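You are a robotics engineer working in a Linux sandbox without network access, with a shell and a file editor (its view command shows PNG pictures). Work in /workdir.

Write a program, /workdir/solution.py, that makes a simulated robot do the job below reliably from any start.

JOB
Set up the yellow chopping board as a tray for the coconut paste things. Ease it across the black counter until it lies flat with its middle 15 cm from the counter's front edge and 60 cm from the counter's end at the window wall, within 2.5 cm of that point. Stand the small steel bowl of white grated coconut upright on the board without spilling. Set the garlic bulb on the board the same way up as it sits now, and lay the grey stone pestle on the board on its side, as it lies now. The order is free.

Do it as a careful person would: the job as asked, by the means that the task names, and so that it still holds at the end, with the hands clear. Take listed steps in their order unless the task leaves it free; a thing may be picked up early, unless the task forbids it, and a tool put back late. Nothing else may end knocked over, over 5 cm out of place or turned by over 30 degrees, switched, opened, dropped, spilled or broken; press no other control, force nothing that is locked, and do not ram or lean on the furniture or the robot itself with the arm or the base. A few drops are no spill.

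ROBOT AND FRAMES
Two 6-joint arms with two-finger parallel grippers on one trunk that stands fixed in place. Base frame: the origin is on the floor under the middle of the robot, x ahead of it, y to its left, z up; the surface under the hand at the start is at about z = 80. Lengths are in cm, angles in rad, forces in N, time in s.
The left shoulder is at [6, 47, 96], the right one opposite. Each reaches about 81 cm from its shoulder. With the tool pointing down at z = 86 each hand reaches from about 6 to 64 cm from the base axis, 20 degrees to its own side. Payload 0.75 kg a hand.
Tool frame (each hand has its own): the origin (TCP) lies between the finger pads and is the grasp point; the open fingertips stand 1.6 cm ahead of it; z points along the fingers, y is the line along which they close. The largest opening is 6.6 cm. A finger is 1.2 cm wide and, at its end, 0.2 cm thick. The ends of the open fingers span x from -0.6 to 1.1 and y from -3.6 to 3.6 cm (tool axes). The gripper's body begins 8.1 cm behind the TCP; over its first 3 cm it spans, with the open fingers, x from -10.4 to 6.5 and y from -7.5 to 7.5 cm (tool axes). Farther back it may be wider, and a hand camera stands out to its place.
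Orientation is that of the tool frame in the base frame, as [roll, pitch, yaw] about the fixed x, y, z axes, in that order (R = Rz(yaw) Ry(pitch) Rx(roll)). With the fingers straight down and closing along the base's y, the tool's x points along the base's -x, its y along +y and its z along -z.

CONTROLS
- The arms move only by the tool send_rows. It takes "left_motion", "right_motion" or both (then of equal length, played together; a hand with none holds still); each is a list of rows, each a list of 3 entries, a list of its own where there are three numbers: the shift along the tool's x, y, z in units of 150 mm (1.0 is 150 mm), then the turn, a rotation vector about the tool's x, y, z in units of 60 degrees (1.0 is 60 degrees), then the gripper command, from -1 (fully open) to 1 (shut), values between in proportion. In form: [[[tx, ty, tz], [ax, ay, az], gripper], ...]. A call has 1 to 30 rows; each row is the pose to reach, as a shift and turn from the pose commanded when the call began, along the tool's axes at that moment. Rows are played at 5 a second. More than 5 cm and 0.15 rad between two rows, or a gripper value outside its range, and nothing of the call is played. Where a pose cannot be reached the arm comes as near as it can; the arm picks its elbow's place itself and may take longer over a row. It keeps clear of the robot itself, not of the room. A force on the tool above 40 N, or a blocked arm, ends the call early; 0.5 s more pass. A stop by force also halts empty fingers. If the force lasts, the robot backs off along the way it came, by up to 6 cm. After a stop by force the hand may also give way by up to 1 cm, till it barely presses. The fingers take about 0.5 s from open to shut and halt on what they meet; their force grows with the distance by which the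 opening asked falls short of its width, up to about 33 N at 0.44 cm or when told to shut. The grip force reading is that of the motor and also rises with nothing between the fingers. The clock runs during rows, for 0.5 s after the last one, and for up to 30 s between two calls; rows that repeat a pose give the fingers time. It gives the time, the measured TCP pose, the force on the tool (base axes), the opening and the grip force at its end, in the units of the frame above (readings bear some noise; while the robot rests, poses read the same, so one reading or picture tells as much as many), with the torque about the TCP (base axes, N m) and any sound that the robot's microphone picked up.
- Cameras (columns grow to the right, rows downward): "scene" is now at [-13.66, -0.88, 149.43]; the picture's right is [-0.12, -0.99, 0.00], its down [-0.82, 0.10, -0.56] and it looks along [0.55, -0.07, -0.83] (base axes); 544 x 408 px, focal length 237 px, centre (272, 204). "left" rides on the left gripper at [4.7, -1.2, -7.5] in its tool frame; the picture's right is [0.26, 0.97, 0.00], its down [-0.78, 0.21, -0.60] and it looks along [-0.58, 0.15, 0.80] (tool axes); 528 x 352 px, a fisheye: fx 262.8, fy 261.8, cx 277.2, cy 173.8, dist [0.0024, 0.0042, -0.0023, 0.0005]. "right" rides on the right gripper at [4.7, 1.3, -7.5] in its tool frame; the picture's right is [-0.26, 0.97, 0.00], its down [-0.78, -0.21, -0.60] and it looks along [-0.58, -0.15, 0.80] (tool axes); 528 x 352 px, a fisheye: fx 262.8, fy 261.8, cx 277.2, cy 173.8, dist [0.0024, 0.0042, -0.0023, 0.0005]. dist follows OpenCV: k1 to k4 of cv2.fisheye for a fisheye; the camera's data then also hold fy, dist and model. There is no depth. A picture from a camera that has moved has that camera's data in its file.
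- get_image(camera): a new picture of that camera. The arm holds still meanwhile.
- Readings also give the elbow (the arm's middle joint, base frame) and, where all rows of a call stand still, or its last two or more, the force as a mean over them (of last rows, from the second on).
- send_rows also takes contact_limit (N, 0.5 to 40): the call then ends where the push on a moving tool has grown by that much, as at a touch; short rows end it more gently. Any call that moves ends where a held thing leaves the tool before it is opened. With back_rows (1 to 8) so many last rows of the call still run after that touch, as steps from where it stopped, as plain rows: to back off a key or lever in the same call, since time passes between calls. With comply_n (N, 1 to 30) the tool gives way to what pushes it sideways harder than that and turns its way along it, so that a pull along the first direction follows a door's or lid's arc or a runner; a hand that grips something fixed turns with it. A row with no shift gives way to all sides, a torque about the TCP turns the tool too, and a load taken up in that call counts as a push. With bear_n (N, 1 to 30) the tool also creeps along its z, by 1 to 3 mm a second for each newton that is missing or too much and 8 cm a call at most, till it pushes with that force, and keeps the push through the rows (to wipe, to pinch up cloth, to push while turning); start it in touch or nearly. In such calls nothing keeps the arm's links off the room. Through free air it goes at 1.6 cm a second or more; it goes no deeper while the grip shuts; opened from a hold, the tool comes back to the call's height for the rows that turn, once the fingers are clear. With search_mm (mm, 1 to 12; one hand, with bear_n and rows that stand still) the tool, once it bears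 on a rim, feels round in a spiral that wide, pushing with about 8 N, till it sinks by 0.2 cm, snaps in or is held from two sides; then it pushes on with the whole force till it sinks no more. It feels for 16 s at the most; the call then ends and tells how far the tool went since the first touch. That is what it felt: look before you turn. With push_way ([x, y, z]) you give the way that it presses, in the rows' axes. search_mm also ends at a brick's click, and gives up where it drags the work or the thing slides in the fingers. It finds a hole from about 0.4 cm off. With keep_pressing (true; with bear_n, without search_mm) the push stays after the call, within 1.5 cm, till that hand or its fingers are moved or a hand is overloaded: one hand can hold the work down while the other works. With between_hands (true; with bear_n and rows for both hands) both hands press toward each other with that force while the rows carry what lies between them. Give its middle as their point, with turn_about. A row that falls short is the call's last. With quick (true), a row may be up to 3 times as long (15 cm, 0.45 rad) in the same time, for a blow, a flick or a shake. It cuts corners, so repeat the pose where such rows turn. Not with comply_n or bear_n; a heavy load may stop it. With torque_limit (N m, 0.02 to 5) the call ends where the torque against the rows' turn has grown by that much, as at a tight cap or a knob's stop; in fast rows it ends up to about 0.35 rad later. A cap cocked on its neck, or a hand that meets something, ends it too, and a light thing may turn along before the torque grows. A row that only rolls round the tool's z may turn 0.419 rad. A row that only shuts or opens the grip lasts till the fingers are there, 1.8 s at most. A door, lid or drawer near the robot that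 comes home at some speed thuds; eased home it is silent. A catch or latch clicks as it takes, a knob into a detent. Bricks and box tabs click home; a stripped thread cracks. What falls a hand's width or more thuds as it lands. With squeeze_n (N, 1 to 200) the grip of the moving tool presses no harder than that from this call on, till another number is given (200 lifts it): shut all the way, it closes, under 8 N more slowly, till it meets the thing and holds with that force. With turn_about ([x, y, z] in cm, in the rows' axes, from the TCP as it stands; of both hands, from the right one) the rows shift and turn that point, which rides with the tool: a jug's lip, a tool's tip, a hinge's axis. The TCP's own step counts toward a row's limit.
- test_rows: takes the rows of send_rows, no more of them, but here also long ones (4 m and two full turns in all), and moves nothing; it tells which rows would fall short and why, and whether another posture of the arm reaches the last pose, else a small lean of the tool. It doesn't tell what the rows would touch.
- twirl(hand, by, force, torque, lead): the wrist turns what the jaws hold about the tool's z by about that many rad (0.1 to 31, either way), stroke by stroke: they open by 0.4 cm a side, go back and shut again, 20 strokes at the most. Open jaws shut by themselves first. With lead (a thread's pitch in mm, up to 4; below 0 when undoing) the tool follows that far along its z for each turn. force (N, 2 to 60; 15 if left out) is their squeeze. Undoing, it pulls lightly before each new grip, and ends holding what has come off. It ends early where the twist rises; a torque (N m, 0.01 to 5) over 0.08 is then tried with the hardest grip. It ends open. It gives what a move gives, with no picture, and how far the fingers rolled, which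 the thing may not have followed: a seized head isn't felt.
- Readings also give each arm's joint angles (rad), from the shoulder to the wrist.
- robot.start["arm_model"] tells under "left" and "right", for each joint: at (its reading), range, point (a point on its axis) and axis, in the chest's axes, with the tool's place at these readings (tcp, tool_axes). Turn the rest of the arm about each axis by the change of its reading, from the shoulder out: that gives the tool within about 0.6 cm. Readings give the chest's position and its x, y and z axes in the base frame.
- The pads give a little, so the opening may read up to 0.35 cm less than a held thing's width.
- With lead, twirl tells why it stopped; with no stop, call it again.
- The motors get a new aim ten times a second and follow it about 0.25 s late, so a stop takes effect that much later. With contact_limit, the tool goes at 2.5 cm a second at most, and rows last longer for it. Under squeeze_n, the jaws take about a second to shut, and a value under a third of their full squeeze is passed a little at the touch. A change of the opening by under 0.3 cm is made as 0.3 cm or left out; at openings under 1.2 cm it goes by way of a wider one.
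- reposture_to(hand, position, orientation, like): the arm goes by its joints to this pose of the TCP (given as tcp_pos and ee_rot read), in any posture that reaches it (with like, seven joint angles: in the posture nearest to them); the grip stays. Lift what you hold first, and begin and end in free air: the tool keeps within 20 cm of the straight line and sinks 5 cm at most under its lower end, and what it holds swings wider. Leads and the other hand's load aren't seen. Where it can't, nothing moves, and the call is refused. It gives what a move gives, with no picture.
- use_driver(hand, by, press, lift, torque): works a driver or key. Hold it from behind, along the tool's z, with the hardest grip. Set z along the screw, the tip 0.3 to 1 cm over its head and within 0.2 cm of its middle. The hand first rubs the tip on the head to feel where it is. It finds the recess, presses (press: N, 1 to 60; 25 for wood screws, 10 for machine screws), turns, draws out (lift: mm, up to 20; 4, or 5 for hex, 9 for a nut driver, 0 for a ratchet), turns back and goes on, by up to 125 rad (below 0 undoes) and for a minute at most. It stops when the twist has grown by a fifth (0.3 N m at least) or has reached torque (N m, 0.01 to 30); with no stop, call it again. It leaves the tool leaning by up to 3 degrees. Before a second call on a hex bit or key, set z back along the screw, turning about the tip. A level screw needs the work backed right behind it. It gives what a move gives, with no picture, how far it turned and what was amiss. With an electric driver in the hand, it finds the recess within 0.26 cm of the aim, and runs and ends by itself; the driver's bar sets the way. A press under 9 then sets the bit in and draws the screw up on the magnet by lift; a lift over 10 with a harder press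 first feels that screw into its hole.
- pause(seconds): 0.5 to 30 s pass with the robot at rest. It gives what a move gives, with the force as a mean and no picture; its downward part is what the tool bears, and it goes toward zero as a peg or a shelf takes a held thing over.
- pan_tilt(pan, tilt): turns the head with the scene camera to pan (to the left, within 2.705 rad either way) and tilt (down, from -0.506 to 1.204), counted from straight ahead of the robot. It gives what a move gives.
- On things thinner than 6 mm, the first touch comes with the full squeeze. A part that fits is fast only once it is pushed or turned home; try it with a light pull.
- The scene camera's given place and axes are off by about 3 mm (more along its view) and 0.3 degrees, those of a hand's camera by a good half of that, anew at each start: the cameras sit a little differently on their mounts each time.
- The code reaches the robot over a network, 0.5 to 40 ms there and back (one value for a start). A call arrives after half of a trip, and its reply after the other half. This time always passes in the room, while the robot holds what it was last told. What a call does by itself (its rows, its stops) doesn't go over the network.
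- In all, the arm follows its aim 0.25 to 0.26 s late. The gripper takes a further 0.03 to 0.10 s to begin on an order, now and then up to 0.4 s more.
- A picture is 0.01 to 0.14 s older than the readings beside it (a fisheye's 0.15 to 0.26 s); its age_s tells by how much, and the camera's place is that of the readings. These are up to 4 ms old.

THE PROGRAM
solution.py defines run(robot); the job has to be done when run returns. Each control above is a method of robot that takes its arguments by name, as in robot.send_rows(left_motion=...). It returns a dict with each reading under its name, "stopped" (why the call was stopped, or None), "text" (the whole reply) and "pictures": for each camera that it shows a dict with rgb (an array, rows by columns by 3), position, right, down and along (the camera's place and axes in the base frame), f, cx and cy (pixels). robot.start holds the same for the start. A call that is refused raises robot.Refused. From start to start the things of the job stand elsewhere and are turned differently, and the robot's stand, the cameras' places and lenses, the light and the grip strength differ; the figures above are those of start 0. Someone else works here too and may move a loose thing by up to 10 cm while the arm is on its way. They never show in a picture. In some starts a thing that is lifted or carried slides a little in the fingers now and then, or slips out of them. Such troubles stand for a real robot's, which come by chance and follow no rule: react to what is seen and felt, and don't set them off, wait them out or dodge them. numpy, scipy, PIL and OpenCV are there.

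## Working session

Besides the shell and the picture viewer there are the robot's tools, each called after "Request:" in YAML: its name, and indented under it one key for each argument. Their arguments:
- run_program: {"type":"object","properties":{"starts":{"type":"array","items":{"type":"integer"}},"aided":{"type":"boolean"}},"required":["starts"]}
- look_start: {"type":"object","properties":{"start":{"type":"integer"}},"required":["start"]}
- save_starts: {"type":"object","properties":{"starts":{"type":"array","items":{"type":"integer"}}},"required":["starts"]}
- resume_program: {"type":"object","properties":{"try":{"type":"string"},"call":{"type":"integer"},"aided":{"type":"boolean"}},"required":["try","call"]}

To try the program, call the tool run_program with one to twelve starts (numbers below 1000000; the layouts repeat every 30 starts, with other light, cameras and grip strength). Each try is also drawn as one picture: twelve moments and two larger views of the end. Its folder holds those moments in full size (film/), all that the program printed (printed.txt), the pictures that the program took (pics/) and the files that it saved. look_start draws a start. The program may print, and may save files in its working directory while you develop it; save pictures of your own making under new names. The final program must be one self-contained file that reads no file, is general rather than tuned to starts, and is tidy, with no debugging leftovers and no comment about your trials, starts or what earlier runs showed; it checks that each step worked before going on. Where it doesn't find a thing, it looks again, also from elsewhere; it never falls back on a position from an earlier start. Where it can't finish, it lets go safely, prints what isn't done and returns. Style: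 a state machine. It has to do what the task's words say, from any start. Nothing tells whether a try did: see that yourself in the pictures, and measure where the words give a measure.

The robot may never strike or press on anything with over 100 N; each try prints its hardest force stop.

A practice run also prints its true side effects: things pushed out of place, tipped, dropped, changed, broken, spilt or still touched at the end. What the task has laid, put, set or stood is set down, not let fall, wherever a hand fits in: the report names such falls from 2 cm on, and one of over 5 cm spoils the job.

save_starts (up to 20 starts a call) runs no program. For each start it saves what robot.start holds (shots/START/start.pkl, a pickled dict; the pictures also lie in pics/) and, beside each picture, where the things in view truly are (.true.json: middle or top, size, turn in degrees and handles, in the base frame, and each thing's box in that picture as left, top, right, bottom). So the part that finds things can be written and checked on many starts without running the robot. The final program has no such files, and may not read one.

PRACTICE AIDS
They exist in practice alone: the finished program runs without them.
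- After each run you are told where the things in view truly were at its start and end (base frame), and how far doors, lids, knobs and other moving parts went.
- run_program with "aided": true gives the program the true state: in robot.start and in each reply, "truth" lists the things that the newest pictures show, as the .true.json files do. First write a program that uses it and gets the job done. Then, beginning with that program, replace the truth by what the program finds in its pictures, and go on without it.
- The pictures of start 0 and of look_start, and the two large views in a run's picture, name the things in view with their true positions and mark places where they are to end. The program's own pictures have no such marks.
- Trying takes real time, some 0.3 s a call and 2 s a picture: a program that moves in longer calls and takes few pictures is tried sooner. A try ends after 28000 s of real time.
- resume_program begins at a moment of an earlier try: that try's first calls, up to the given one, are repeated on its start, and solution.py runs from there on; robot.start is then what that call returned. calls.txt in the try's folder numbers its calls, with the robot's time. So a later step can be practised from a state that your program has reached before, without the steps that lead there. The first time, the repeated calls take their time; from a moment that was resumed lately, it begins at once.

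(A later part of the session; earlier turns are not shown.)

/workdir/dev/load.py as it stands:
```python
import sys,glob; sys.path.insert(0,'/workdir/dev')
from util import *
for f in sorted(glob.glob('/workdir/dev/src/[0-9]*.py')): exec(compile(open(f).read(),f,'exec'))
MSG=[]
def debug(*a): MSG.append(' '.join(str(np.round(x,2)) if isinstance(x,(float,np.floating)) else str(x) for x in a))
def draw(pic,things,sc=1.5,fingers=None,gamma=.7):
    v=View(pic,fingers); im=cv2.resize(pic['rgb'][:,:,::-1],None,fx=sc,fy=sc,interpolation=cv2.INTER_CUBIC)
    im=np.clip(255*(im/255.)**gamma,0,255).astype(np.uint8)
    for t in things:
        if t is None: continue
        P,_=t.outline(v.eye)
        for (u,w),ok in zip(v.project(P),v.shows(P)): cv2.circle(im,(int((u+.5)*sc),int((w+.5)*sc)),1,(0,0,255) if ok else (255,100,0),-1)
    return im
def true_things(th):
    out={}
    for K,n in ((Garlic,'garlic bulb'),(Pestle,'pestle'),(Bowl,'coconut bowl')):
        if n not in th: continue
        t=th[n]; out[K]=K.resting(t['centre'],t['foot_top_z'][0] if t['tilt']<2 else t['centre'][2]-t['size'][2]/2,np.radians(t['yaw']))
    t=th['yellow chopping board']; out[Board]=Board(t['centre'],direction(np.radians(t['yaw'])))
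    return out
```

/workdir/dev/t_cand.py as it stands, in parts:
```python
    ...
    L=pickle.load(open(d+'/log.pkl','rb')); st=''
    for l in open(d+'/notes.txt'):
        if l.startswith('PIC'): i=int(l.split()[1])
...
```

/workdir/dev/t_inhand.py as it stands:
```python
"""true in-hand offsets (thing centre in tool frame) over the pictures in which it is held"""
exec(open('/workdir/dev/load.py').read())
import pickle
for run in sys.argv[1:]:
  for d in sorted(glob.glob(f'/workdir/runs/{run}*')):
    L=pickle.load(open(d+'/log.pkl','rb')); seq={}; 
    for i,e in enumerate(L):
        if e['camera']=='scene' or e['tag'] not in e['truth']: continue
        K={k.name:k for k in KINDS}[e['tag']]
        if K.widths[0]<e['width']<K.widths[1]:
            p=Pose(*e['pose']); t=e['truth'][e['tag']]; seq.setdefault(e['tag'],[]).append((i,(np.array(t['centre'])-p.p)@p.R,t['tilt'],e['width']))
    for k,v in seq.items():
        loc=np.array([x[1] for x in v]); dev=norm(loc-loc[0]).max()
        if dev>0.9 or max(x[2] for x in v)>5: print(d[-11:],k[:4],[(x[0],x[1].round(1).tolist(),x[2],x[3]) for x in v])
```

Request:
run_program:
  starts: [30,31,32,33,36,41,42,44,45,48]
  aided: true

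```text
start 30: the program ran to its end; ended at 141 s after 94 calls; force stops 0; side effects: none; picture: runs/012_start30/film.png
truly, at the start (base frame, cm): yellow chopping board middle [35.7, 1.6, 80.4], turned 0.0 degrees; counter front strip top [38.0, 40.0, 80.0], turned -90.0 degrees; coconut bowl middle [46.5, -27.9, 82.1], turned 18.0 degrees; garlic bulb middle [52.7, 5.8, 82.1], turned -44.0 degrees; pestle middle [28.6, 29.4, 81.9], turned -87.0 degrees; serving spoon middle [52.6, 30.0, 81.1], turned 86.0 degrees; right burner knob middle [65.7, 20.6, 86.8], turned to 0.0 degrees (shut 0.0, open 180.0); trivet middle [33.6, -49.0, 80.9], turned -90.0 degrees; green plastic basin middle [69.1, -7.5, 85.6], turned -90.0 degrees
truly, at the end (base frame, cm): yellow chopping board middle [39.7, -6.0, 80.4], turned 0.0 degrees; counter front strip top [38.0, 40.0, 80.0], turned -90.0 degrees; coconut bowl middle [37.9, -13.3, 83.0], turned 39.0 degrees; garlic bulb middle [45.6, -6.2, 83.0], turned -32.0 degrees; pestle middle [39.6, 2.7, 82.8], turned -5.0 degrees; trivet middle [33.6, -49.0, 80.9], turned -90.0 degrees; blender plug middle [55.0, -63.8, 96.0], turned 180.0 degrees; serving spoon middle [52.6, 30.0, 81.1], turned 86.0 degrees; blender speed dial middle [65.7, -46.0, 88.5], turned to 0.0 degrees (shut 0.0, open 120.0); left burner knob middle [65.7, 55.0, 86.8], turned to 0.0 degrees (shut 0.0, open 180.0); blender cord middle [64.6, -58.7, 82.4]; grocery cupboard drawer middle [54.3, -40.0, 67.8], slid to 0.0 (shut 0.0, open 59.5); small steel bowl middle [72.1, 43.4, 93.3], turned -90.0 degrees; wooden spatula middle [72.4, 53.9, 99.5], turned 39.0 degrees; blender jug middle [75.0, -48.5, 105.3], turned -90.0 degrees
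truly, parts that move: right burner knob turns from 0 (shut) to 180 (open) degrees: 0 at the start, 0 to 0 on the way, 0 at the end; left burner knob turns from 0 (shut) to 180 (open) degrees: 0 at the start, 0 to 0 on the way, 0 at the end; blender speed dial turns from 0 (shut) to 120 (open) degrees: 0 at the start, 0 to 0 on the way, 0 at the end; grocery cupboard drawer slides from 0 (shut) to 595 (open) mm: 0 at the start, 0 to 0 on the way, 0 at the end
The tray is set.

start 31: the program ran to its end; ended at 156 s after 109 calls; force stops 0; side effects: none; picture: runs/012_start31/film.png
truly, at the start (base frame, cm): yellow chopping board middle [40.2, 10.3, 80.4], turned 0.0 degrees; counter front strip top [43.0, 40.0, 80.0], turned -90.0 degrees; coconut bowl middle [61.9, -29.3, 82.1], turned -61.0 degrees; garlic bulb middle [61.0, 2.5, 82.1], turned 146.0 degrees; pestle middle [41.1, 32.4, 81.9], turned -31.0 degrees; trivet middle [41.1, -49.0, 80.9], turned -90.0 degrees; serving spoon middle [60.1, 30.0, 81.1], turned 86.0 degrees; right burner knob middle [70.7, 20.6, 86.8], turned to 0.0 degrees (shut 0.0, open 180.0); green plastic basin middle [76.6, -7.5, 85.6], turned -90.0 degrees; grocery cupboard drawer middle [59.3, -40.0, 67.8], slid to 0.0 (shut 0.0, open 59.5); blender speed dial middle [70.7, -46.0, 88.5], turned to 0.0 degrees (shut 0.0, open 120.0)
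truly, at the end (base frame, cm): yellow chopping board middle [44.5, -5.0, 80.4], turned -1.0 degrees; counter front strip top [43.0, 40.0, 80.0], turned -90.0 degrees; coconut bowl middle [41.3, -11.6, 83.0], turned -40.0 degrees; garlic bulb middle [48.0, -5.2, 83.0], turned 153.0 degrees; pestle middle [43.7, 3.2, 82.8], turned -13.0 degrees; trivet middle [41.1, -49.0, 80.9], turned -90.0 degrees; blender plug middle [60.0, -63.8, 96.0], turned 180.0 degrees; serving spoon middle [60.1, 30.0, 81.1], turned 86.0 degrees; blender speed dial middle [70.7, -46.0, 88.5], turned to 0.0 degrees (shut 0.0, open 120.0); left burner knob middle [70.7, 55.0, 86.8], turned to 0.0 degrees (shut 0.0, open 180.0); blender cord middle [69.6, -58.7, 82.4]; grocery cupboard drawer middle [59.3, -40.0, 67.8], slid to 0.0 (shut 0.0, open 59.5)
truly, parts that move: right burner knob turns from 0 (shut) to 180 (open) degrees: 0 at the start, 0 to 0 on the way, 0 at the end; grocery cupboard drawer slides from 0 (shut) to 595 (open) mm: 0 at the start, 0 to 0 on the way, 0 at the end; blender speed dial turns from 0 (shut) to 120 (open) degrees: 0 at the start, 0 to 0 on the way, 0 at the end; left burner knob turns from 0 (shut) to 180 (open) degrees: 0 at the start, 0 to 0 on the way, 0 at the end; right vessel cupboard door turns from 0 (shut) to 108 (open) degrees: 0 at the start, 0 to 0 on the way, 0 at the end
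The tray is set.

start 32: the program ran to its end; ended at 140 s after 96 calls; force stops 0; side effects: none; picture: runs/012_start32/film.png
truly, at the start (base frame, cm): yellow chopping board middle [37.8, -6.2, 80.4], turned 0.0 degrees; counter front strip top [43.0, 35.0, 80.0], turned -90.0 degrees; coconut bowl middle [49.4, -34.1, 82.1], turned -7.0 degrees; garlic bulb middle [54.4, -10.4, 82.1], turned 159.0 degrees; pestle middle [45.2, 22.1, 81.9], turned -177.0 degrees
truly, at the end (base frame, cm): yellow chopping board middle [45.0, -10.5, 80.4], turned 14.0 degrees; counter front strip top [43.0, 35.0, 80.0], turned -90.0 degrees; coconut bowl middle [45.7, -18.5, 83.0], turned 23.0 degrees; garlic bulb middle [51.1, -7.4, 83.0], turned 167.0 degrees; pestle middle [42.8, -1.1, 82.8], turned -178.0 degrees; trivet middle [39.6, -54.0, 80.9], turned -90.0 degrees; serving spoon middle [58.6, 25.0, 81.1], turned 86.0 degrees; blender speed dial middle [70.7, -51.0, 88.5], turned to 0.0 degrees (shut 0.0, open 120.0); left burner knob middle [70.7, 50.0, 86.8], turned to 0.0 degrees (shut 0.0, open 180.0); grocery cupboard drawer middle [59.3, -45.0, 67.8], slid to 0.0 (shut 0.0, open 59.5)
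truly, parts that move: left burner knob turns from 0 (shut) to 180 (open) degrees: 0 at the start, 0 to 0 on the way, 0 at the end; grocery cupboard drawer slides from 0 (shut) to 595 (open) mm: 0 at the start, 0 to 0 on the way, 0 at the end; blender speed dial turns from 0 (shut) to 120 (open) degrees: 0 at the start, 0 to 0 on the way, 0 at the end; right burner knob turns from 0 (shut) to 180 (open) degrees: 0 at the start, 0 to 0 on the way, 0 at the end
The tray is set.

start 33: the program ran to its end; ended at 149 s after 97 calls; force stops 0; side effects: none; picture: runs/012_start33/film.png
truly, at the start (base frame, cm): yellow chopping board middle [37.9, 5.8, 80.4], turned 0.0 degrees; counter front strip top [43.0, 40.0, 80.0], turned -90.0 degrees; coconut bowl middle [38.8, -28.8, 82.1], turned -145.0 degrees; garlic bulb middle [58.9, -10.0, 82.1], turned 97.0 degrees; pestle middle [45.8, 34.0, 81.9], turned -130.0 degrees; serving spoon middle [58.5, 30.0, 81.1], turned 86.0 degrees; trivet middle [39.5, -49.0, 80.9], turned -90.0 degrees; right burner knob middle [70.7, 20.6, 86.8], turned to 0.0 degrees (shut 0.0, open 180.0)
truly, at the end (base frame, cm): yellow chopping board middle [45.1, -4.7, 80.4], turned 0.0 degrees; counter front strip top [43.0, 40.0, 80.0], turned -90.0 degrees; coconut bowl middle [42.6, -10.4, 83.0], turned -122.0 degrees; garlic bulb middle [49.9, -2.9, 83.0], turned 102.0 degrees; pestle middle [46.1, 5.4, 82.8], turned -177.0 degrees; trivet middle [39.5, -49.0, 80.9], turned -90.0 degrees; blender plug middle [60.0, -63.8, 96.0], turned 180.0 degrees; serving spoon middle [58.5, 30.0, 81.1], turned 86.0 degrees; blender speed dial middle [70.7, -46.0, 88.5], turned to 0.0 degrees (shut 0.0, open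 120.0); left burner knob middle [70.7, 55.0, 86.8], turned to 0.0 degrees (shut 0.0, open 180.0); blender cord middle [69.6, -58.7, 82.4]; grocery cupboard drawer middle [59.3, -40.0, 67.8], slid to 0.0 (shut 0.0, open 59.5)
truly, parts that move: right burner knob turns from 0 (shut) to 180 (open) degrees: 0 at the start, 0 to 0 on the way, 0 at the end; left burner knob turns from 0 (shut) to 180 (open) degrees: 0 at the start, 0 to 0 on the way, 0 at the end; grocery cupboard drawer slides from 0 (shut) to 595 (open) mm: 0 at the start, 0 to 0 on the way, 0 at the end; blender speed dial turns from 0 (shut) to 120 (open) degrees: 0 at the start, 0 to 0 on the way, 0 at the end; right vessel cupboard door turns from 0 (shut) to 108 (open) degrees: 0 at the start, 0 to 0 on the way, 0 at the end
The tray is set.

start 36: the program ran to its end; ended at 142 s after 96 calls; force stops 0; side effects: none; picture: runs/012_start36/film.png
truly, at the start (base frame, cm): yellow chopping board middle [34.8, -1.0, 80.4], turned 0.0 degrees; counter front strip top [38.0, 40.0, 80.0], turned -90.0 degrees; coconut bowl middle [40.8, -30.4, 82.1], turned -149.0 degrees; garlic bulb middle [53.9, -7.3, 82.1], turned 144.0 degrees; pestle middle [33.7, 27.3, 81.9], turned -90.0 degrees; right burner knob middle [65.7, 20.6, 86.8], turned to 0.0 degrees (shut 0.0, open 180.0); serving spoon middle [54.6, 30.0, 81.1], turned 86.0 degrees; trivet middle [35.6, -49.0, 80.9], turned -90.0 degrees; green plastic basin middle [71.1, -7.5, 85.6], turned -90.0 degrees
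truly, at the end (base frame, cm): yellow chopping board middle [40.0, -5.0, 80.4], turned -1.0 degrees; counter front strip top [38.0, 40.0, 80.0], turned -90.0 degrees; coconut bowl middle [37.5, -12.0, 83.0], turned -111.0 degrees; garlic bulb middle [46.2, -2.7, 83.0], turned 140.0 degrees; pestle middle [39.4, 3.8, 82.8], turned 1.0 degrees; trivet middle [35.6, -49.0, 80.9], turned -90.0 degrees; blender plug middle [55.0, -63.8, 96.0], turned -180.0 degrees; serving spoon middle [54.6, 30.0, 81.1], turned 86.0 degrees; blender speed dial middle [65.7, -46.0, 88.5], turned to 0.0 degrees (shut 0.0, open 120.0); left burner knob middle [65.7, 55.0, 86.8], turned to 0.0 degrees (shut 0.0, open 180.0); blender cord middle [64.6, -58.7, 82.4]; small steel bowl middle [72.1, 43.4, 93.3], turned -90.0 degrees; grocery cupboard drawer middle [54.3, -40.0, 67.8], slid to 0.0 (shut 0.0, open 59.5); wooden spatula middle [72.4, 53.9, 99.5], turned 39.0 degrees; blender jug middle [75.0, -48.5, 105.3], turned -90.0 degrees
truly, parts that move: right burner knob turns from 0 (shut) to 180 (open) degrees: 0 at the start, 0 to 0 on the way, 0 at the end; left burner knob turns from 0 (shut) to 180 (open) degrees: 0 at the start, 0 to 0 on the way, 0 at the end; blender speed dial turns from 0 (shut) to 120 (open) degrees: 0 at the start, 0 to 0 on the way, 0 at the end; grocery cupboard drawer slides from 0 (shut) to 595 (open) mm: 0 at the start, 0 to 0 on the way, 0 at the end
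The tray is set.

start 41: the program ran to its end; ended at 137 s after 93 calls; force stops 0; side effects: none; picture: runs/012_start41/film.png
truly, at the start (base frame, cm): yellow chopping board middle [34.8, 2.8, 80.4], turned 0.0 degrees; counter front strip top [38.0, 40.0, 80.0], turned -90.0 degrees; coconut bowl middle [39.1, -30.9, 82.1], turned 7.0 degrees; garlic bulb middle [52.6, -0.4, 82.1], turned -145.0 degrees; pestle middle [42.9, 30.4, 81.9], turned -80.0 degrees; serving spoon middle [52.7, 30.0, 81.1], turned 86.0 degrees; right burner knob middle [65.7, 20.6, 86.8], turned to 0.0 degrees (shut 0.0, open 180.0); trivet middle [33.7, -49.0, 80.9], turned -90.0 degrees; green plastic basin middle [69.2, -7.5, 85.6], turned -90.0 degrees
truly, at the end (base frame, cm): yellow chopping board middle [39.4, -4.4, 80.4], turned 1.0 degrees; counter front strip top [38.0, 40.0, 80.0], turned -90.0 degrees; coconut bowl middle [36.9, -12.7, 83.0], turned 38.0 degrees; garlic bulb middle [44.8, -3.6, 83.0], turned -150.0 degrees; pestle middle [37.0, 3.8, 82.8], turned 2.0 degrees; trivet middle [33.7, -49.0, 80.9], turned -90.0 degrees; blender plug middle [55.0, -63.8, 96.0], turned 180.0 degrees; serving spoon middle [52.7, 30.0, 81.1], turned 86.0 degrees; blender speed dial middle [65.7, -46.0, 88.5], turned to 0.0 degrees (shut 0.0, open 120.0); left burner knob middle [65.7, 55.0, 86.8], turned to 0.0 degrees (shut 0.0, open 180.0); blender cord middle [64.6, -58.7, 82.4]; small steel bowl middle [72.1, 43.4, 93.3], turned -90.0 degrees; grocery cupboard drawer middle [54.3, -40.0, 67.8], slid to 0.0 (shut 0.0, open 59.5); wooden spatula middle [72.4, 53.9, 99.5], turned 39.0 degrees; blender jug middle [75.0, -48.5, 105.3], turned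 -90.0 degrees; right burner knob middle [65.7, 20.6, 86.8], turned to 0.0 degrees (shut 0.0, open 180.0)
truly, parts that move: right burner knob turns from 0 (shut) to 180 (open) degrees: 0 at the start, 0 to 0 on the way, 0 at the end; left burner knob turns from 0 (shut) to 180 (open) degrees: 0 at the start, 0 to 0 on the way, 0 at the end; blender speed dial turns from 0 (shut) to 120 (open) degrees: 0 at the start, 0 to 0 on the way, 0 at the end; grocery cupboard drawer slides from 0 (shut) to 595 (open) mm: 0 at the start, 0 to 0 on the way, 0 at the end
The tray is set.

start 42: the program ran to its end; ended at 143 s after 97 calls; force stops 0; side effects: none; picture: runs/012_start42/film.png
truly, at the start (base frame, cm): yellow chopping board middle [30.3, 6.0, 80.4], turned 0.0 degrees; counter front strip top [33.0, 40.0, 80.0], turned -90.0 degrees; coconut bowl middle [32.0, -29.5, 82.1], turned 141.0 degrees; garlic bulb middle [50.9, -5.6, 82.1], turned -119.0 degrees; pestle middle [33.6, 30.3, 81.9], turned 26.0 degrees; right burner knob middle [60.7, 20.6, 86.8], turned to 0.0 degrees (shut 0.0, open 180.0); serving spoon middle [50.0, 30.0, 81.1], turned 86.0 degrees; green plastic basin middle [66.5, -7.5, 85.6], turned -90.0 degrees; steel pot lid middle [77.4, 19.3, 107.4], turned -90.0 degrees
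truly, at the end (base frame, cm): yellow chopping board middle [35.1, -5.6, 80.4], turned 0.0 degrees; counter front strip top [33.0, 40.0, 80.0], turned -90.0 degrees; coconut bowl middle [33.7, -12.6, 83.0], turned 163.0 degrees; garlic bulb middle [41.6, -4.5, 83.0], turned -111.0 degrees; pestle middle [36.0, 3.2, 82.8], turned -2.0 degrees; trivet middle [31.0, -49.0, 80.9], turned -90.0 degrees; serving spoon middle [50.0, 30.0, 81.1], turned 86.0 degrees; blender speed dial middle [60.7, -46.0, 88.5], turned to 0.0 degrees (shut 0.0, open 120.0); left burner knob middle [60.7, 55.0, 86.8], turned to 0.0 degrees (shut 0.0, open 180.0); blender cord middle [59.6, -58.7, 82.4]; small steel bowl middle [67.1, 43.4, 93.3], turned -90.0 degrees; wooden spatula middle [67.4, 53.9, 99.5], turned 39.0 degrees; blender jug middle [70.0, -48.5, 105.3], turned -90.0 degrees; blender lid middle [70.0, -46.0, 116.2], turned -90.0 degrees; blender middle [70.0, -46.0, 87.5], turned -90.0 degrees; red frying pan middle [69.9, 59.6, 97.8], turned 155.0 degrees
truly, parts that move: right burner knob turns from 0 (shut) to 180 (open) degrees: 0 at the start, 0 to 0 on the way, 0 at the end; left burner knob turns from 0 (shut) to 180 (open) degrees: 0 at the start, 0 to 0 on the way, 0 at the end; blender speed dial turns from 0 (shut) to 120 (open) degrees: 0 at the start, 0 to 0 on the way, 0 at the end; grocery cupboard drawer slides from 0 (shut) to 595 (open) mm: 0 at the start, 0 to 0 on the way, 0 at the end
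The tray is set.

start 44: the program ran to its end; ended at 144 s after 96 calls; force stops 0; side effects: none; picture: runs/012_start44/film.png
truly, at the start (base frame, cm): yellow chopping board middle [37.3, 0.9, 80.4], turned 0.0 degrees; counter front strip top [38.0, 40.0, 80.0], turned -90.0 degrees; coconut bowl middle [54.1, -33.9, 82.1], turned 156.0 degrees; garlic bulb middle [54.1, 1.5, 82.1], turned -159.0 degrees; pestle middle [44.5, 36.3, 81.9], turned -112.0 degrees; serving spoon middle [54.2, 30.0, 81.1], turned 86.0 degrees; right burner knob middle [65.7, 20.6, 86.8], turned to 0.0 degrees (shut 0.0, open 180.0); trivet middle [35.2, -49.0, 80.9], turned -90.0 degrees
truly, at the end (base frame, cm): yellow chopping board middle [39.3, -5.2, 80.4], turned -1.0 degrees; counter front strip top [38.0, 40.0, 80.0], turned -90.0 degrees; coconut bowl middle [39.0, -13.5, 83.0], turned -176.0 degrees; garlic bulb middle [45.5, -6.9, 83.0], turned -149.0 degrees; pestle middle [40.6, 2.9, 82.8], turned 178.0 degrees; trivet middle [35.2, -49.0, 80.9], turned -90.0 degrees; blender plug middle [55.0, -63.8, 96.0], turned 180.0 degrees; serving spoon middle [54.2, 30.0, 81.1], turned 86.0 degrees; blender speed dial middle [65.7, -46.0, 88.5], turned to 0.0 degrees (shut 0.0, open 120.0); left burner knob middle [65.7, 55.0, 86.8], turned to 0.0 degrees (shut 0.0, open 180.0); blender cord middle [64.6, -58.7, 82.4]; grocery cupboard drawer middle [54.3, -40.0, 67.8], slid to 0.0 (shut 0.0, open 59.5); small steel bowl middle [72.1, 43.4, 93.3], turned -90.0 degrees; wooden spatula middle [72.4, 53.9, 99.5], turned 39.0 degrees; blender jug middle [75.0, -48.5, 105.3], turned -90.0 degrees
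truly, parts that move: right burner knob turns from 0 (shut) to 180 (open) degrees: 0 at the start, 0 to 0 on the way, 0 at the end; left burner knob turns from 0 (shut) to 180 (open) degrees: 0 at the start, 0 to 0 on the way, 0 at the end; blender speed dial turns from 0 (shut) to 120 (open) degrees: 0 at the start, 0 to 0 on the way, 0 at the end; grocery cupboard drawer slides from 0 (shut) to 595 (open) mm: 0 at the start, 0 to 0 on the way, 0 at the end
The tray is set.

start 45: the program ran to its end; ended at 139 s after 95 calls; force stops 0; side effects: none; picture: runs/012_start45/film.png
truly, at the start (base frame, cm): yellow chopping board middle [33.6, 4.9, 80.4], turned 0.0 degrees; counter front strip top [38.0, 40.0, 80.0], turned -90.0 degrees; coconut bowl middle [35.3, -29.3, 82.1], turned -118.0 degrees; garlic bulb middle [49.2, 5.1, 82.1], turned -129.0 degrees; pestle middle [41.6, 31.2, 81.9], turned -157.0 degrees; serving spoon middle [54.7, 30.0, 81.1], turned 86.0 degrees; right burner knob middle [65.7, 20.6, 86.8], turned to 0.0 degrees (shut 0.0, open 180.0); trivet middle [35.7, -49.0, 80.9], turned -90.0 degrees; green plastic basin middle [71.2, -7.5, 85.6], turned -90.0 degrees
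truly, at the end (base frame, cm): yellow chopping board middle [39.5, -5.5, 80.4], turned 0.0 degrees; counter front strip top [38.0, 40.0, 80.0], turned -90.0 degrees; coconut bowl middle [38.3, -13.9, 83.0], turned -98.0 degrees; garlic bulb middle [45.8, -4.7, 83.0], turned -136.0 degrees; pestle middle [40.2, 3.5, 82.8], turned 180.0 degrees; trivet middle [35.7, -49.0, 80.9], turned -90.0 degrees; blender plug middle [55.0, -63.8, 96.0], turned 180.0 degrees; serving spoon middle [54.7, 30.0, 81.1], turned 86.0 degrees; blender speed dial middle [65.7, -46.0, 88.5], turned to 0.0 degrees (shut 0.0, open 120.0); left burner knob middle [65.7, 55.0, 86.8], turned to 0.0 degrees (shut 0.0, open 180.0); blender cord middle [64.6, -58.7, 82.4]; grocery cupboard drawer middle [54.3, -40.0, 67.8], slid to 0.0 (shut 0.0, open 59.5); small steel bowl middle [72.1, 43.4, 93.3], turned -90.0 degrees; wooden spatula middle [72.4, 53.9, 99.5], turned 39.0 degrees; blender jug middle [75.0, -48.5, 105.3], turned -90.0 degrees
truly, parts that move: right burner knob turns from 0 (shut) to 180 (open) degrees: 0 at the start, 0 to 0 on the way, 0 at the end; left burner knob turns from 0 (shut) to 180 (open) degrees: 0 at the start, 0 to 0 on the way, 0 at the end; blender speed dial turns from 0 (shut) to 120 (open) degrees: 0 at the start, 0 to 0 on the way, 0 at the end; grocery cupboard drawer slides from 0 (shut) to 595 (open) mm: 0 at the start, 0 to 0 on the way, 0 at the end
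The tray is set.

start 48: the program ran to its end; ended at 146 s after 99 calls; force stops 0; side effects: none; picture: runs/012_start48/film.png
truly, at the start (base frame, cm): yellow chopping board middle [39.8, 2.9, 80.4], turned 0.0 degrees; counter front strip top [43.0, 40.0, 80.0], turned -90.0 degrees; coconut bowl middle [58.8, -29.9, 82.1], turned 115.0 degrees; garlic bulb middle [57.2, -5.4, 82.1], turned -9.0 degrees; pestle middle [46.1, 30.5, 81.9], turned 113.0 degrees; serving spoon middle [57.8, 30.0, 81.1], turned 86.0 degrees; right burner knob middle [70.7, 20.6, 86.8], turned to 0.0 degrees (shut 0.0, open 180.0); trivet middle [38.8, -49.0, 80.9], turned -90.0 degrees; green plastic basin middle [74.3, -7.5, 85.6], turned -90.0 degrees
truly, at the end (base frame, cm): yellow chopping board middle [44.4, -4.8, 80.4], turned 0.0 degrees; counter front strip top [43.0, 40.0, 80.0], turned -90.0 degrees; coconut bowl middle [42.6, -12.3, 83.0], turned 146.0 degrees; garlic bulb middle [50.0, -2.6, 83.0], turned -12.0 degrees; pestle middle [44.9, 3.5, 82.8], turned 180.0 degrees; trivet middle [38.8, -49.0, 80.9], turned -90.0 degrees; blender plug middle [60.0, -63.8, 96.0], turned 180.0 degrees; serving spoon middle [57.8, 30.0, 81.1], turned 86.0 degrees; blender speed dial middle [70.7, -46.0, 88.5], turned to 0.0 degrees (shut 0.0, open 120.0); left burner knob middle [70.7, 55.0, 86.8], turned to 0.0 degrees (shut 0.0, open 180.0); blender cord middle [69.6, -58.7, 82.4]; grocery cupboard drawer middle [59.3, -40.0, 67.8], slid to 0.0 (shut 0.0, open 59.5)
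truly, parts that move: right burner knob turns from 0 (shut) to 180 (open) degrees: 0 at the start, 0 to 0 on the way, 0 at the end; grocery cupboard drawer slides from 0 (shut) to 595 (open) mm: 0 at the start, 0 to 0 on the way, 0 at the end; blender speed dial turns from 0 (shut) to 120 (open) degrees: 0 at the start, 0 to 0 on the way, 0 at the end; left burner knob turns from 0 (shut) to 180 (open) degrees: 0 at the start, 0 to 0 on the way, 0 at the end
The tray is set.
```

```bash
cd /workdir/dev; python summ.py 012; python t_cand.py 012; python t_inhand.py 012; grep -A16 'STATE touch_board' ../runs/012_start32/notes.txt | grep -v '^cand' | cut -c1-150;  grep -c 'scene scene' ../runs/012_*/notes.txt | tr '\n' ' ' | sed 's/..\/runs\/012_//g; s/\/notes.txt//g'
```

```text
012_start30 GSCP Fmax23 minm g0.75 b0.75 p0.84 | board [-0.3 -1. ] y0 g[5.9 -0.2]t0/1 b[-1.8 -7.3]t0/4 p[-0.1 8.7]t0/3
012_start31 SGCP Fmax33 minm g0.76 b0.87 p0.79 | board [-0.5 0. ] y-1 g[3.5 -0.1]t0/2 b[-3.1 -6.7]t0/3 p[-0.9 8.2]t0/4
012_start32 GSCP Fmax29 minm g0.97 b0.84 p0.68 | board [0. -0.5] y14 g[6.7 1.5]t0/1 b[-1.3 -7.9]t0/1 p[0.1 9.7]t0/4
012_start33 GSCP Fmax25 minm g0.69 b0.91 p0.82 | board [0.1 0.3] y0 g[4.8 1.8]t0/2 b[-2.5 -5.7]t0/5 p[1. 10.1]t0/3
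012_start36 GSCP Fmax23 minm g0.83 b0.78 p0.77 | board [0. 0.] y-1 g[6.2 2.4]t0/1 b[-2.4 -7. ]t0/1 p[-0.8 8.8]t0/6
012_start41 GSCP Fmax25 minm g0.83 b0.77 p0.87 | board [-0.6 0.6] y1 g[5.4 0.7]t0/1 b[-2.6 -8.3]t0/2 p[-2.3 8.2]t0/7
012_start42 SGCP Fmax22 minm g0.94 b0.88 p0.79 | board [0.1 -0.6] y0 g[6.5 1.1]t0/0 b[-1.4 -7. ]t0/6 p[0.9 8.8]t0/2
012_start44 GSCP Fmax23 minm g0.97 b0.82 p0.79 | board [-0.7 -0.2] y-1 g[6.2 -1.6]t0/2 b[-0.2 -8.3]t0/4 p[1.2 8.1]t0/1
012_start45 GSCP Fmax25 minm g0.98 b0.79 p0.81 | board [-0.5 -0.5] y0 g[6.3 0.8]t0/0 b[-1.2 -8.4]t0/2 p[0.7 9. ]t0/2
012_start48 GSCP Fmax26 minm g0.84 b0.77 p0.84 | board [-0.6 0.2] y0 g[5.6 2.2]t0/1 b[-1.8 -7.5]t0/3 p[0.5 8.3]t0/5
MISSED /workdir/runs/012_start30 12 garlic bulb [([53.2, 41.3], 0.76, 0.66), ([52.5, 36.5], 0.43, 0.59), ([51.5, 18.9], 0.19, 0.54), ([72.1, -40.5], 0.0, 0.48)]
MISSED /workdir/runs/012_start32 12 garlic bulb [([59.6, 36.1], 0.67, 0.65), ([59.6, 33.2], 0.62, 0.57), ([77.4, -45.8], 0.0, 0.48), ([74.8, -50.1], 0.35, 0.4)]
MISSED /workdir/runs/012_start33 8 coconut bowl [([35.1, -25.2], 0.3, 0.62), ([73.5, -40.7], 0.35, 0.53), ([55.1, 36.9], 0.17, 0.39), ([45.3, -6.2], 0.39, 0.35)]
MISSED /workdir/runs/012_start33 12 garlic bulb [([58.9, 41.6], 0.74, 0.62), ([59.0, 37.8], 0.66, 0.57), ([77.2, -39.0], 0.0, 0.43), ([55.6, 26.5], 0.1, 0.41)]
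MISSED /workdir/runs/012_start36 12 garlic bulb [([55.4, 40.9], 0.57, 0.6), ([55.3, 38.2], 0.66, 0.52), ([72.4, -40.1], 0.0, 0.47), ([50.4, 19.0], 0.08, 0.41)]
MISSED /workdir/runs/012_start36 34 garlic bulb [([72.5, -40.1], 0.0, 0.47), ([69.3, -44.5], 0.46, 0.4), ([56.3, -62.5], 0.23, 0.32), ([69.0, -49.7], 0.48, 0.32)]
MISSED /workdir/runs/012_start41 12 garlic bulb [([52.2, 40.3], 0.77, 0.54), ([52.4, 37.3], 0.82, 0.49), ([51.0, 17.7], 0.12, 0.49), ([71.2, -40.1], 0.0, 0.44)]
MISSED /workdir/runs/012_start42 1 garlic bulb [([51.1, 40.9], 0.75, 0.55), ([51.4, 38.0], 0.77, 0.5), ([67.6, -40.2], 0.0, 0.46), ([46.8, 18.1], 0.33, 0.43)]
MISSED /workdir/runs/012_start44 12 coconut bowl [([70.0, -42.2], 0.34, 0.53), ([51.7, 36.5], 0.11, 0.39), ([33.8, -63.5], 0.15, 0.35), ([52.7, -62.8], 0.0, 0.28)]
MISSED /workdir/runs/012_start44 12 garlic bulb [([55.9, 41.0], 0.71, 0.64), ([55.7, 36.2], 0.56, 0.59), ([51.1, 17.1], 0.19, 0.47), ([72.7, -41.1], 0.0, 0.46)]
MISSED /workdir/runs/012_start45 12 garlic bulb [([56.1, 41.1], 0.51, 0.56), ([56.3, 38.3], 0.74, 0.53), ([72.9, -40.7], 0.0, 0.5), ([70.1, -43.9], 0.02, 0.41)]
MISSED /workdir/runs/012_start48 6 coconut bowl [([74.5, -41.0], 0.32, 0.51), ([56.2, 36.3], 0.2, 0.41), ([51.6, -28.5], 0.1, 0.41), ([76.8, -65.8], 0.01, 0.26)]
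MISSED /workdir/runs/012_start48 34 garlic bulb [([58.5, 38.7], 0.51, 0.59), ([59.4, 41.4], 0.41, 0.56), ([77.6, -39.7], 0.0, 0.46), ([74.0, -44.4], 0.44, 0.4)]
garlic bulb true min m 0.20 s 0.50 m+s 0.72 maxerr 1.12 | false max m 0.83 s 0.81 [[0.78, 0.68, 53.2, 41.4], [0.78, 0.68, 61.4, 41.5], [0.77, 0.69, 61.3, 41.5]] | approach min m [0.92 0.95 0.95 0.98] max d 1.7
coconut bowl true min m 0.18 s 0.33 m+s 0.51 maxerr 1.30 | false max m 0.47 s 0.62 [[0.38, 0.54, 74.7, -46.5], [0.38, 0.54, 74.7, -46.5], [0.38, 0.54, 74.7, -46.5]] | approach min m [0.77 0.78 0.79 0.79] max d 1.6
pestle true min m 0.25 s 0.55 m+s 0.80 maxerr 2.05 | false max m 0.62 s 0.71 [[0.57, 0.66, 38.4, 34.5], [0.62, 0.57, 75.8, -50.1], [0.49, 0.68, 61.4, 35.6]] | approach min m [0.84 0.84 0.88 0.9 ] max d 1.6
012_start36 pest [(30, [1.6, 0.0, -0.3], 4, 3.03), (31, [1.6, 0.0, -0.3], 4, 3.03), (33, [1.6, 0.2, -0.0], 6, 3.03), (35, [1.6, 0.2, -0.0], 6, 3.03)]
012_start41 pest [(29, [1.4, -0.0, -0.0], 0, 2.99), (30, [1.3, 0.1, -0.1], 1, 2.99), (32, [1.7, -0.2, -0.1], 7, 2.99), (34, [1.8, -0.2, 0.1], 4, 2.99)]
012_start42 coco [(18, [0.5, 5.1, 2.1], 3, 0.23), (19, [0.5, 5.1, 2.1], 3, 0.23), (21, [0.7, 5.3, 2.1], 3, 0.23), (23, [0.7, 5.2, 1.9], 6, 0.23)]
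012_start44 coco [(18, [-0.6, 4.8, 2.2], 0, 0.34), (19, [-0.6, 4.8, 2.5], 3, 0.27), (21, [-0.7, 4.4, 3.1], 4, 0.24), (23, [-0.9, 4.5, 2.8], 2, 0.24)]
STATE touch_board
move right [38.19 -5.76 88.22] err [-0.21 -0.03 -0.04] bias [ 1.16 -3.62  7.61] w 0.0 F [2.9, 4.2, 5.9] 49.1
PIC 12 scene scene yell[37.8, -6.2, 80.4]y0t0 garl[44.4, -4.7, 83.0]y153t0 pest[45.2, 22.1, 81.9]y-177t0 coco[49.4, -34.1, 82.1]y-7t0
board (array([37.82, -6.12, 80.9 ]), np.float64(0.13229337701631116), np.float64(0.8336610581819911))
move right [38.19 -5.76 83.92] err [ 0.02  0.05 -0.04] bias [ 1.14 -3.63  9.63] w 0.0 F [2.8, 4.7, 6.0] 51.4
move right [38.19 -5.76 82.17] err [0.21 0.24 0.51] bias [ 1.14 -3.63  9.63] w 0.0 F [1.0, 1.9, 11.9] 53.3
lower 0.55 lag 0.51
STATE slide_board
move right [38.4  -5.52 82.68] err [0.01 0.01 0.  ] bias [ 1.14 -3.63  9.63] w 0.0 F [0.8, 3.1, 12.5] 54.6
move right [ 46.21 -10.26  82.68] err [-0.89  0.96  0.01] bias [ 1.14 -3.63  9.63] w 0.0 F [-16.6, -7.1, 19.3] 58.9
PIC 13 scene scene yell[44.7, -10.0, 80.4]y14t0 garl[50.8, -6.9, 83.1]y167t0 pest[45.2, 22.1, 81.9]y-177t0 coco[49.4, -34.1, 82.1]y-7t0
board (array([44.72, -9.7 , 80.9 ]), np.float64(13.431968215022264), np.float64(0.7018699187677374))
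move right [ 46.39 -10.96  82.68] err [-0.77  0.85  0.02] bias [ 1.14 -3.63  9.63] w 0.0 F [6.2, 14.9, 8.1] 60.9
PIC 14 scene scene yell[44.9, -10.5, 80.4]y14t0 garl[51.1, -7.4, 83.0]y167t0 pest[45.2, 22.1, 81.9]y-177t0 coco[49.4, -34.1, 82.1]y-7t0
start30:13 start31:18 start32:14 start33:13 start36:14 start41:13 start42:13 start44:13 start45:13 start48:14 
```

```bash
cd /workdir/dev; ls; ls src; wc -l src/*; cat build.py; cat src/00_head.py src/10_arm.py
```

```text
a.png
an3.py
an4.py
build.py
e1.py
e2.py
e3.py
e4.py
e5.py
e6.py
kin0.py
lib0.py
load.py
m0.png
m12.png
m16.png
m4.png
m8.png
ov.py
show.py
src
summ.py
t_cand.py
t_goal.py
t_hand.py
t_hand2.py
t_hand3.py
t_inhand.py
t_plan.py
t_prof.py
t_scene.py
util.py
vlog.py
00_head.py
10_arm.py
20_see.py
30_plan.py
40_job.py
90_debug.py
   90 src/00_head.py
  162 src/10_arm.py
  392 src/20_see.py
  170 src/30_plan.py
  306 src/40_job.py
   19 src/90_debug.py
 1139 total
"""build.py [final] files...: concatenates dev/src into solution.py"""
import sys,glob,re
final='final' in sys.argv
files=[a for a in sys.argv[1:] if a.endswith('.py')] or sorted(glob.glob('/workdir/dev/src/[0-9]*.py'))
text=''.join(open(f).read() for f in files)
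if final:
    text=''.join(l for l in text.splitlines(True) if '#DBG' not in l).rstrip()+'\n'
    text=re.sub(r'\n{4,}','\n\n\n',text)
open('/workdir/solution.py','w').write(text); compile(text,'solution.py','exec'); print(len(text.splitlines()),'lines')
"""Set up the yellow chopping board as a tray: slide it to its place on the counter, then set the
garlic bulb, the pestle and the bowl of coconut on it.

Lengths are in cm and angles in rad, in the robot's base frame, unless a name says otherwise.
"""
import itertools
from collections import Counter, namedtuple
from contextlib import suppress

import cv2
import numpy as np
from scipy import ndimage
from scipy.optimize import least_squares
from scipy.spatial.transform import Rotation

COUNTER_Z = 80.0
BOARD_HALF = np.array([10.5, 15.0])
BOARD_THICKNESS = 0.9
BOARD_Z = COUNTER_Z + BOARD_THICKNESS
GOAL_FROM_FRONT = 15.0
GOAL_FROM_END = 60.0

UP = np.array([0.0, 0.0, 1.0])
FINGERS_DOWN = np.diag([-1.0, 1.0, -1.0])
FULL_OPENING = 6.6

Pose = namedtuple("Pose", "p R")


# ---------------------------------------------------------------- geometry

def rot_y(angle):
    c, s = np.cos(angle), np.sin(angle)
    return np.array([[c, 0.0, s], [0.0, 1.0, 0.0], [-s, 0.0, c]])


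def rot_z(angle):
    c, s = np.cos(angle), np.sin(angle)
    return np.array([[c, -s, 0.0], [s, c, 0.0], [0.0, 0.0, 1.0]])


def rotation(vector):
    return Rotation.from_rotvec(vector).as_matrix()


def turn_between(a, b):
    """The rotation vector, in the axes of orientation a, that leads to orientation b."""
    return Rotation.from_matrix(a.T @ b).as_rotvec()


def norm(v):
    return np.linalg.norm(v, axis=-1)


def unit(v):
    return v / np.maximum(norm(v), 1e-9)[..., None]


def heading(v):
    return np.arctan2(v[1], v[0])


def direction(angle):
    return np.array([np.cos(angle), np.sin(angle), 0.0])


def wrap(angle, period=2 * np.pi):
    return (angle + period / 2) % period - period / 2


def at_height(p, z):
    return np.array([p[0], p[1], z])


def shifted(pose, shift):
    return Pose(pose.p + shift, pose.R)


def backed_off(pose, distance):
    return shifted(pose, -distance * pose.R[:, 2])


def between(a, b, share):
    return Pose(a.p + share * (b.p - a.p), a.R @ rotation(share * turn_between(a.R, b.R)))


def leaning(towards, lean, spin=0.0):
    """A tool orientation with the fingers leaning from straight down towards a heading."""
    return rot_z(towards) @ rot_y(-lean) @ rot_z(spin) @ FINGERS_DOWN


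# ---------------------------------------------------------------- arms

class Interrupted(Exception):
    """A move was stopped, or a step's check failed."""


class Arm:
    """One arm. Its moves allow for the dead band that friction gives the soft joints.

    Joint vectors hold: heading, upper arm from the vertical, elbow bend, roll, pitch, spin.
    """

    STIFFNESS = np.array([100.0, 160.0, 160.0, np.inf, np.inf, np.inf])     # N m / rad
    MAX_ROWS = 30

    def __init__(self, robot, side):
        self.robot, self.side = robot, side
        model = robot.start["arm_model"][side]
        points = np.array(model["point"], float)
        self.shoulder = points[1] + robot.start["chest position"]
        self.upper = norm(points[3] - points[1])
        self.fore = norm(points[5] - points[3])
        self.hand = norm(model["tcp"] - points[5])
        self.rest = Pose(self.shoulder + [26.0, 0.0, 6.0], FINGERS_DOWN)
        self.read(robot.start)
        self.commanded = self.pose
        self.bias = np.zeros(6)
        self.opening = FULL_OPENING
        self.load = 0.0
        self.resting = False

    def read(self, reply):
        self.pose = Pose(np.array(reply[self.side + "_tcp_pos"], float),
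                         Rotation.from_euler("xyz", reply[self.side + "_ee_rot"]).as_matrix())
        self.width = reply[self.side + "_gripper_width"]
        self.last = reply  #DBG

    def bearing(self, p):
        return heading(p - self.shoulder)

    def stretch(self, pose):
        return norm(pose.p - self.hand * pose.R[:, 2] - self.shoulder)

    def joints(self, pose):
        wrist = pose.p - self.hand * pose.R[:, 2] - self.shoulder
        d, a, b = norm(wrist), self.upper, self.fore
        line = np.arctan2(norm(wrist[:2]), wrist[2])
        upper = line - np.arccos(np.clip((a * a + d * d - b * b) / (2 * a * d), -1, 1))
        fore = line + np.arccos(np.clip((b * b + d * d - a * a) / (2 * b * d), -1, 1))
        m = (rot_z(heading(wrist)) @ rot_y(fore)).T @ pose.R
        roll = wrap(np.arctan2(m[1, 2], m[0, 2]), np.pi)
        m = rot_z(-roll) @ m
        pitch, spin = np.arctan2(m[0, 2], m[2, 2]), np.arctan2(m[1, 0], m[1, 1])
        return np.array([heading(wrist), upper, fore - upper, roll, pitch, spin])

    def links(self, q):
        """The elbow's and the wrist's place and the tool's pose."""
        plane = rot_z(q[0])
        forearm = plane @ rot_y(q[1] + q[2])
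        tool = forearm @ rot_z(q[3]) @ rot_y(q[4]) @ rot_z(q[5])
        elbow = self.shoulder + self.upper * (plane @ rot_y(q[1]))[:, 2]
        wrist = elbow + self.fore * forearm[:, 2]
        return elbow, wrist, Pose(wrist + self.hand * tool[:, 2], tool)

    def dead_band(self, q, press=0.0):
        """Each joint's offset from its command while it moves forward, and while it moves back."""
        elbow, wrist, tool = self.links(q)
        out = norm((wrist - self.shoulder)[:2])
        forward = np.array([-2.5, 0.29 * out - 8.0, -6.0, 0.0, -2.5, 0.0]) / 1000
        back = np.array([2.5, out + 0.5, 13.0, 0.0, 8.0, 0.0]) / 1000
        levers = np.zeros(6)
        levers[1:3] = np.array([tool.p - self.shoulder, tool.p - elbow]) @ direction(q[0]) / 100
        sag = self.bias + (self.load - press) * levers / self.STIFFNESS
        return forward + sag, back + sag

    def move(self, *waypoints, speed=10.0, press=0.0, free=True):
        """Go through the waypoints at about that speed (cm/s), pressing down with that force (N).

        After a move in free air, what is left of the joints' error is taken into the next one.
        """
        path = self._sample([self.pose, *waypoints], speed)
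        q = held = self.joints(self.pose)
        forward, back = self.dead_band(q, press)
        share = np.clip((q - self.joints(self.commanded) - forward) / (back - forward + 1e-9), 0, 1)
        moved, commands = np.zeros(6, bool), []
        for pose in path:
            previous, q = q, self.joints(pose)
            moving = np.abs(q - held) > 0.0015
            new_share = np.where(moving, q < held, share)
            if abs(new_share[1] - share[1]) > 0.5:
                commands.append(self._command(previous, new_share, press))
            share, held, moved = new_share, np.where(moving, q, held), moved | moving
            commands.append(self._command(q, share, press))
        self._play(commands)
        if free:
            error = self.joints(self.pose) - q
            self.bias[:3] += 0.7 * np.where(moved, error, 0.0)[:3]
        debug('move', self.side, path[-1].p, 'err', self.pose.p - path[-1].p, 'bias', 1000 * self.bias[:3], 'w', self.width, 'F', self.last[self.side + '_ft_force'], self.last['time'])  #DBG

    def settle(self, pose, tolerance=0.35, speed=3.0):
        for _ in range(2):
            if norm(pose.p - self.pose.p) < tolerance:
                break
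            self.move(pose, speed=speed)

    def relax(self):
        """Stop pushing: command the middle of each joint's dead band, where the arm stands."""
        self._play([self._command(self.joints(self.pose), 0.5, 0.0)] * 2)

    def set_opening(self, opening, squeeze=None, rows=1):
        self.opening = opening
        options = {} if squeeze is None else {"squeeze_n": squeeze}
        self._play([self.commanded] * rows, **options)

    def go_to_rest(self):
        """Clear the scene camera's view. The last step is absolute, so the command is known anew."""
        if self.resting:
            return
        self.move(self.rest, speed=16.0)
        self.read(self.robot.reposture_to(
            hand=self.side, position=self.rest.p.tolist(),
            orientation=Rotation.from_matrix(self.rest.R).as_euler("xyz").tolist()))
        self.commanded, self.bias, self.resting = self.rest, np.zeros(6), True

    @staticmethod
    def _sample(poses, speed):
        """One pose a row along the polyline, easing in and out."""
        rows = [max(norm(b.p - a.p) / (speed / 5), norm(turn_between(a.R, b.R)) / 0.09, 0.01)
                for a, b in zip(poses, poses[1:])]
        ends = np.cumsum([0.0] + rows)
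        steps = np.r_[0.4, 0.75, np.ones(max(int(np.ceil(ends[-1] - 2.0)), 0)), 0.6, 0.25]
        path = []
        for s in np.cumsum(steps) / steps.sum() * ends[-1]:
            i = min(np.searchsorted(ends, s) - 1, len(rows) - 1)
            path.append(between(poses[i], poses[i + 1], (s - ends[i]) / rows[i]))
        return path

    def _command(self, q, share, press):
        forward, back = self.dead_band(q, press)
        return self.links(q - forward - share * (back - forward))[2]

    def _play(self, commands, **options):
        self.resting = False
        rows = []
        for a, b in zip([self.commanded, *commands], commands):
            parts = int(max(norm(b.p - a.p) / 4.8, norm(turn_between(a.R, b.R)) / 0.14)) + 1
            rows += [between(a, b, (i + 1) / parts) for i in range(parts)]
        grip = 1.0 - 2.0 * self.opening / FULL_OPENING
        for first in range(0, len(rows), self.MAX_ROWS):
            origin, batch = self.commanded, rows[first:first + self.MAX_ROWS]
            motion = [[(origin.R.T @ (row.p - origin.p) / 15.0).tolist(),
                       (turn_between(origin.R, row.R) / np.radians(60)).tolist(), grip]
                      for row in batch]
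            reply = self.robot.send_rows(**{self.side + "_motion": motion}, **options)
            self.read(reply)
            self.commanded = batch[-1]
            debug_reply(reply, self.side, self)  #DBG
            if reply["stopped"]:
                self.commanded = self.pose
                raise Interrupted(reply["stopped"])
```

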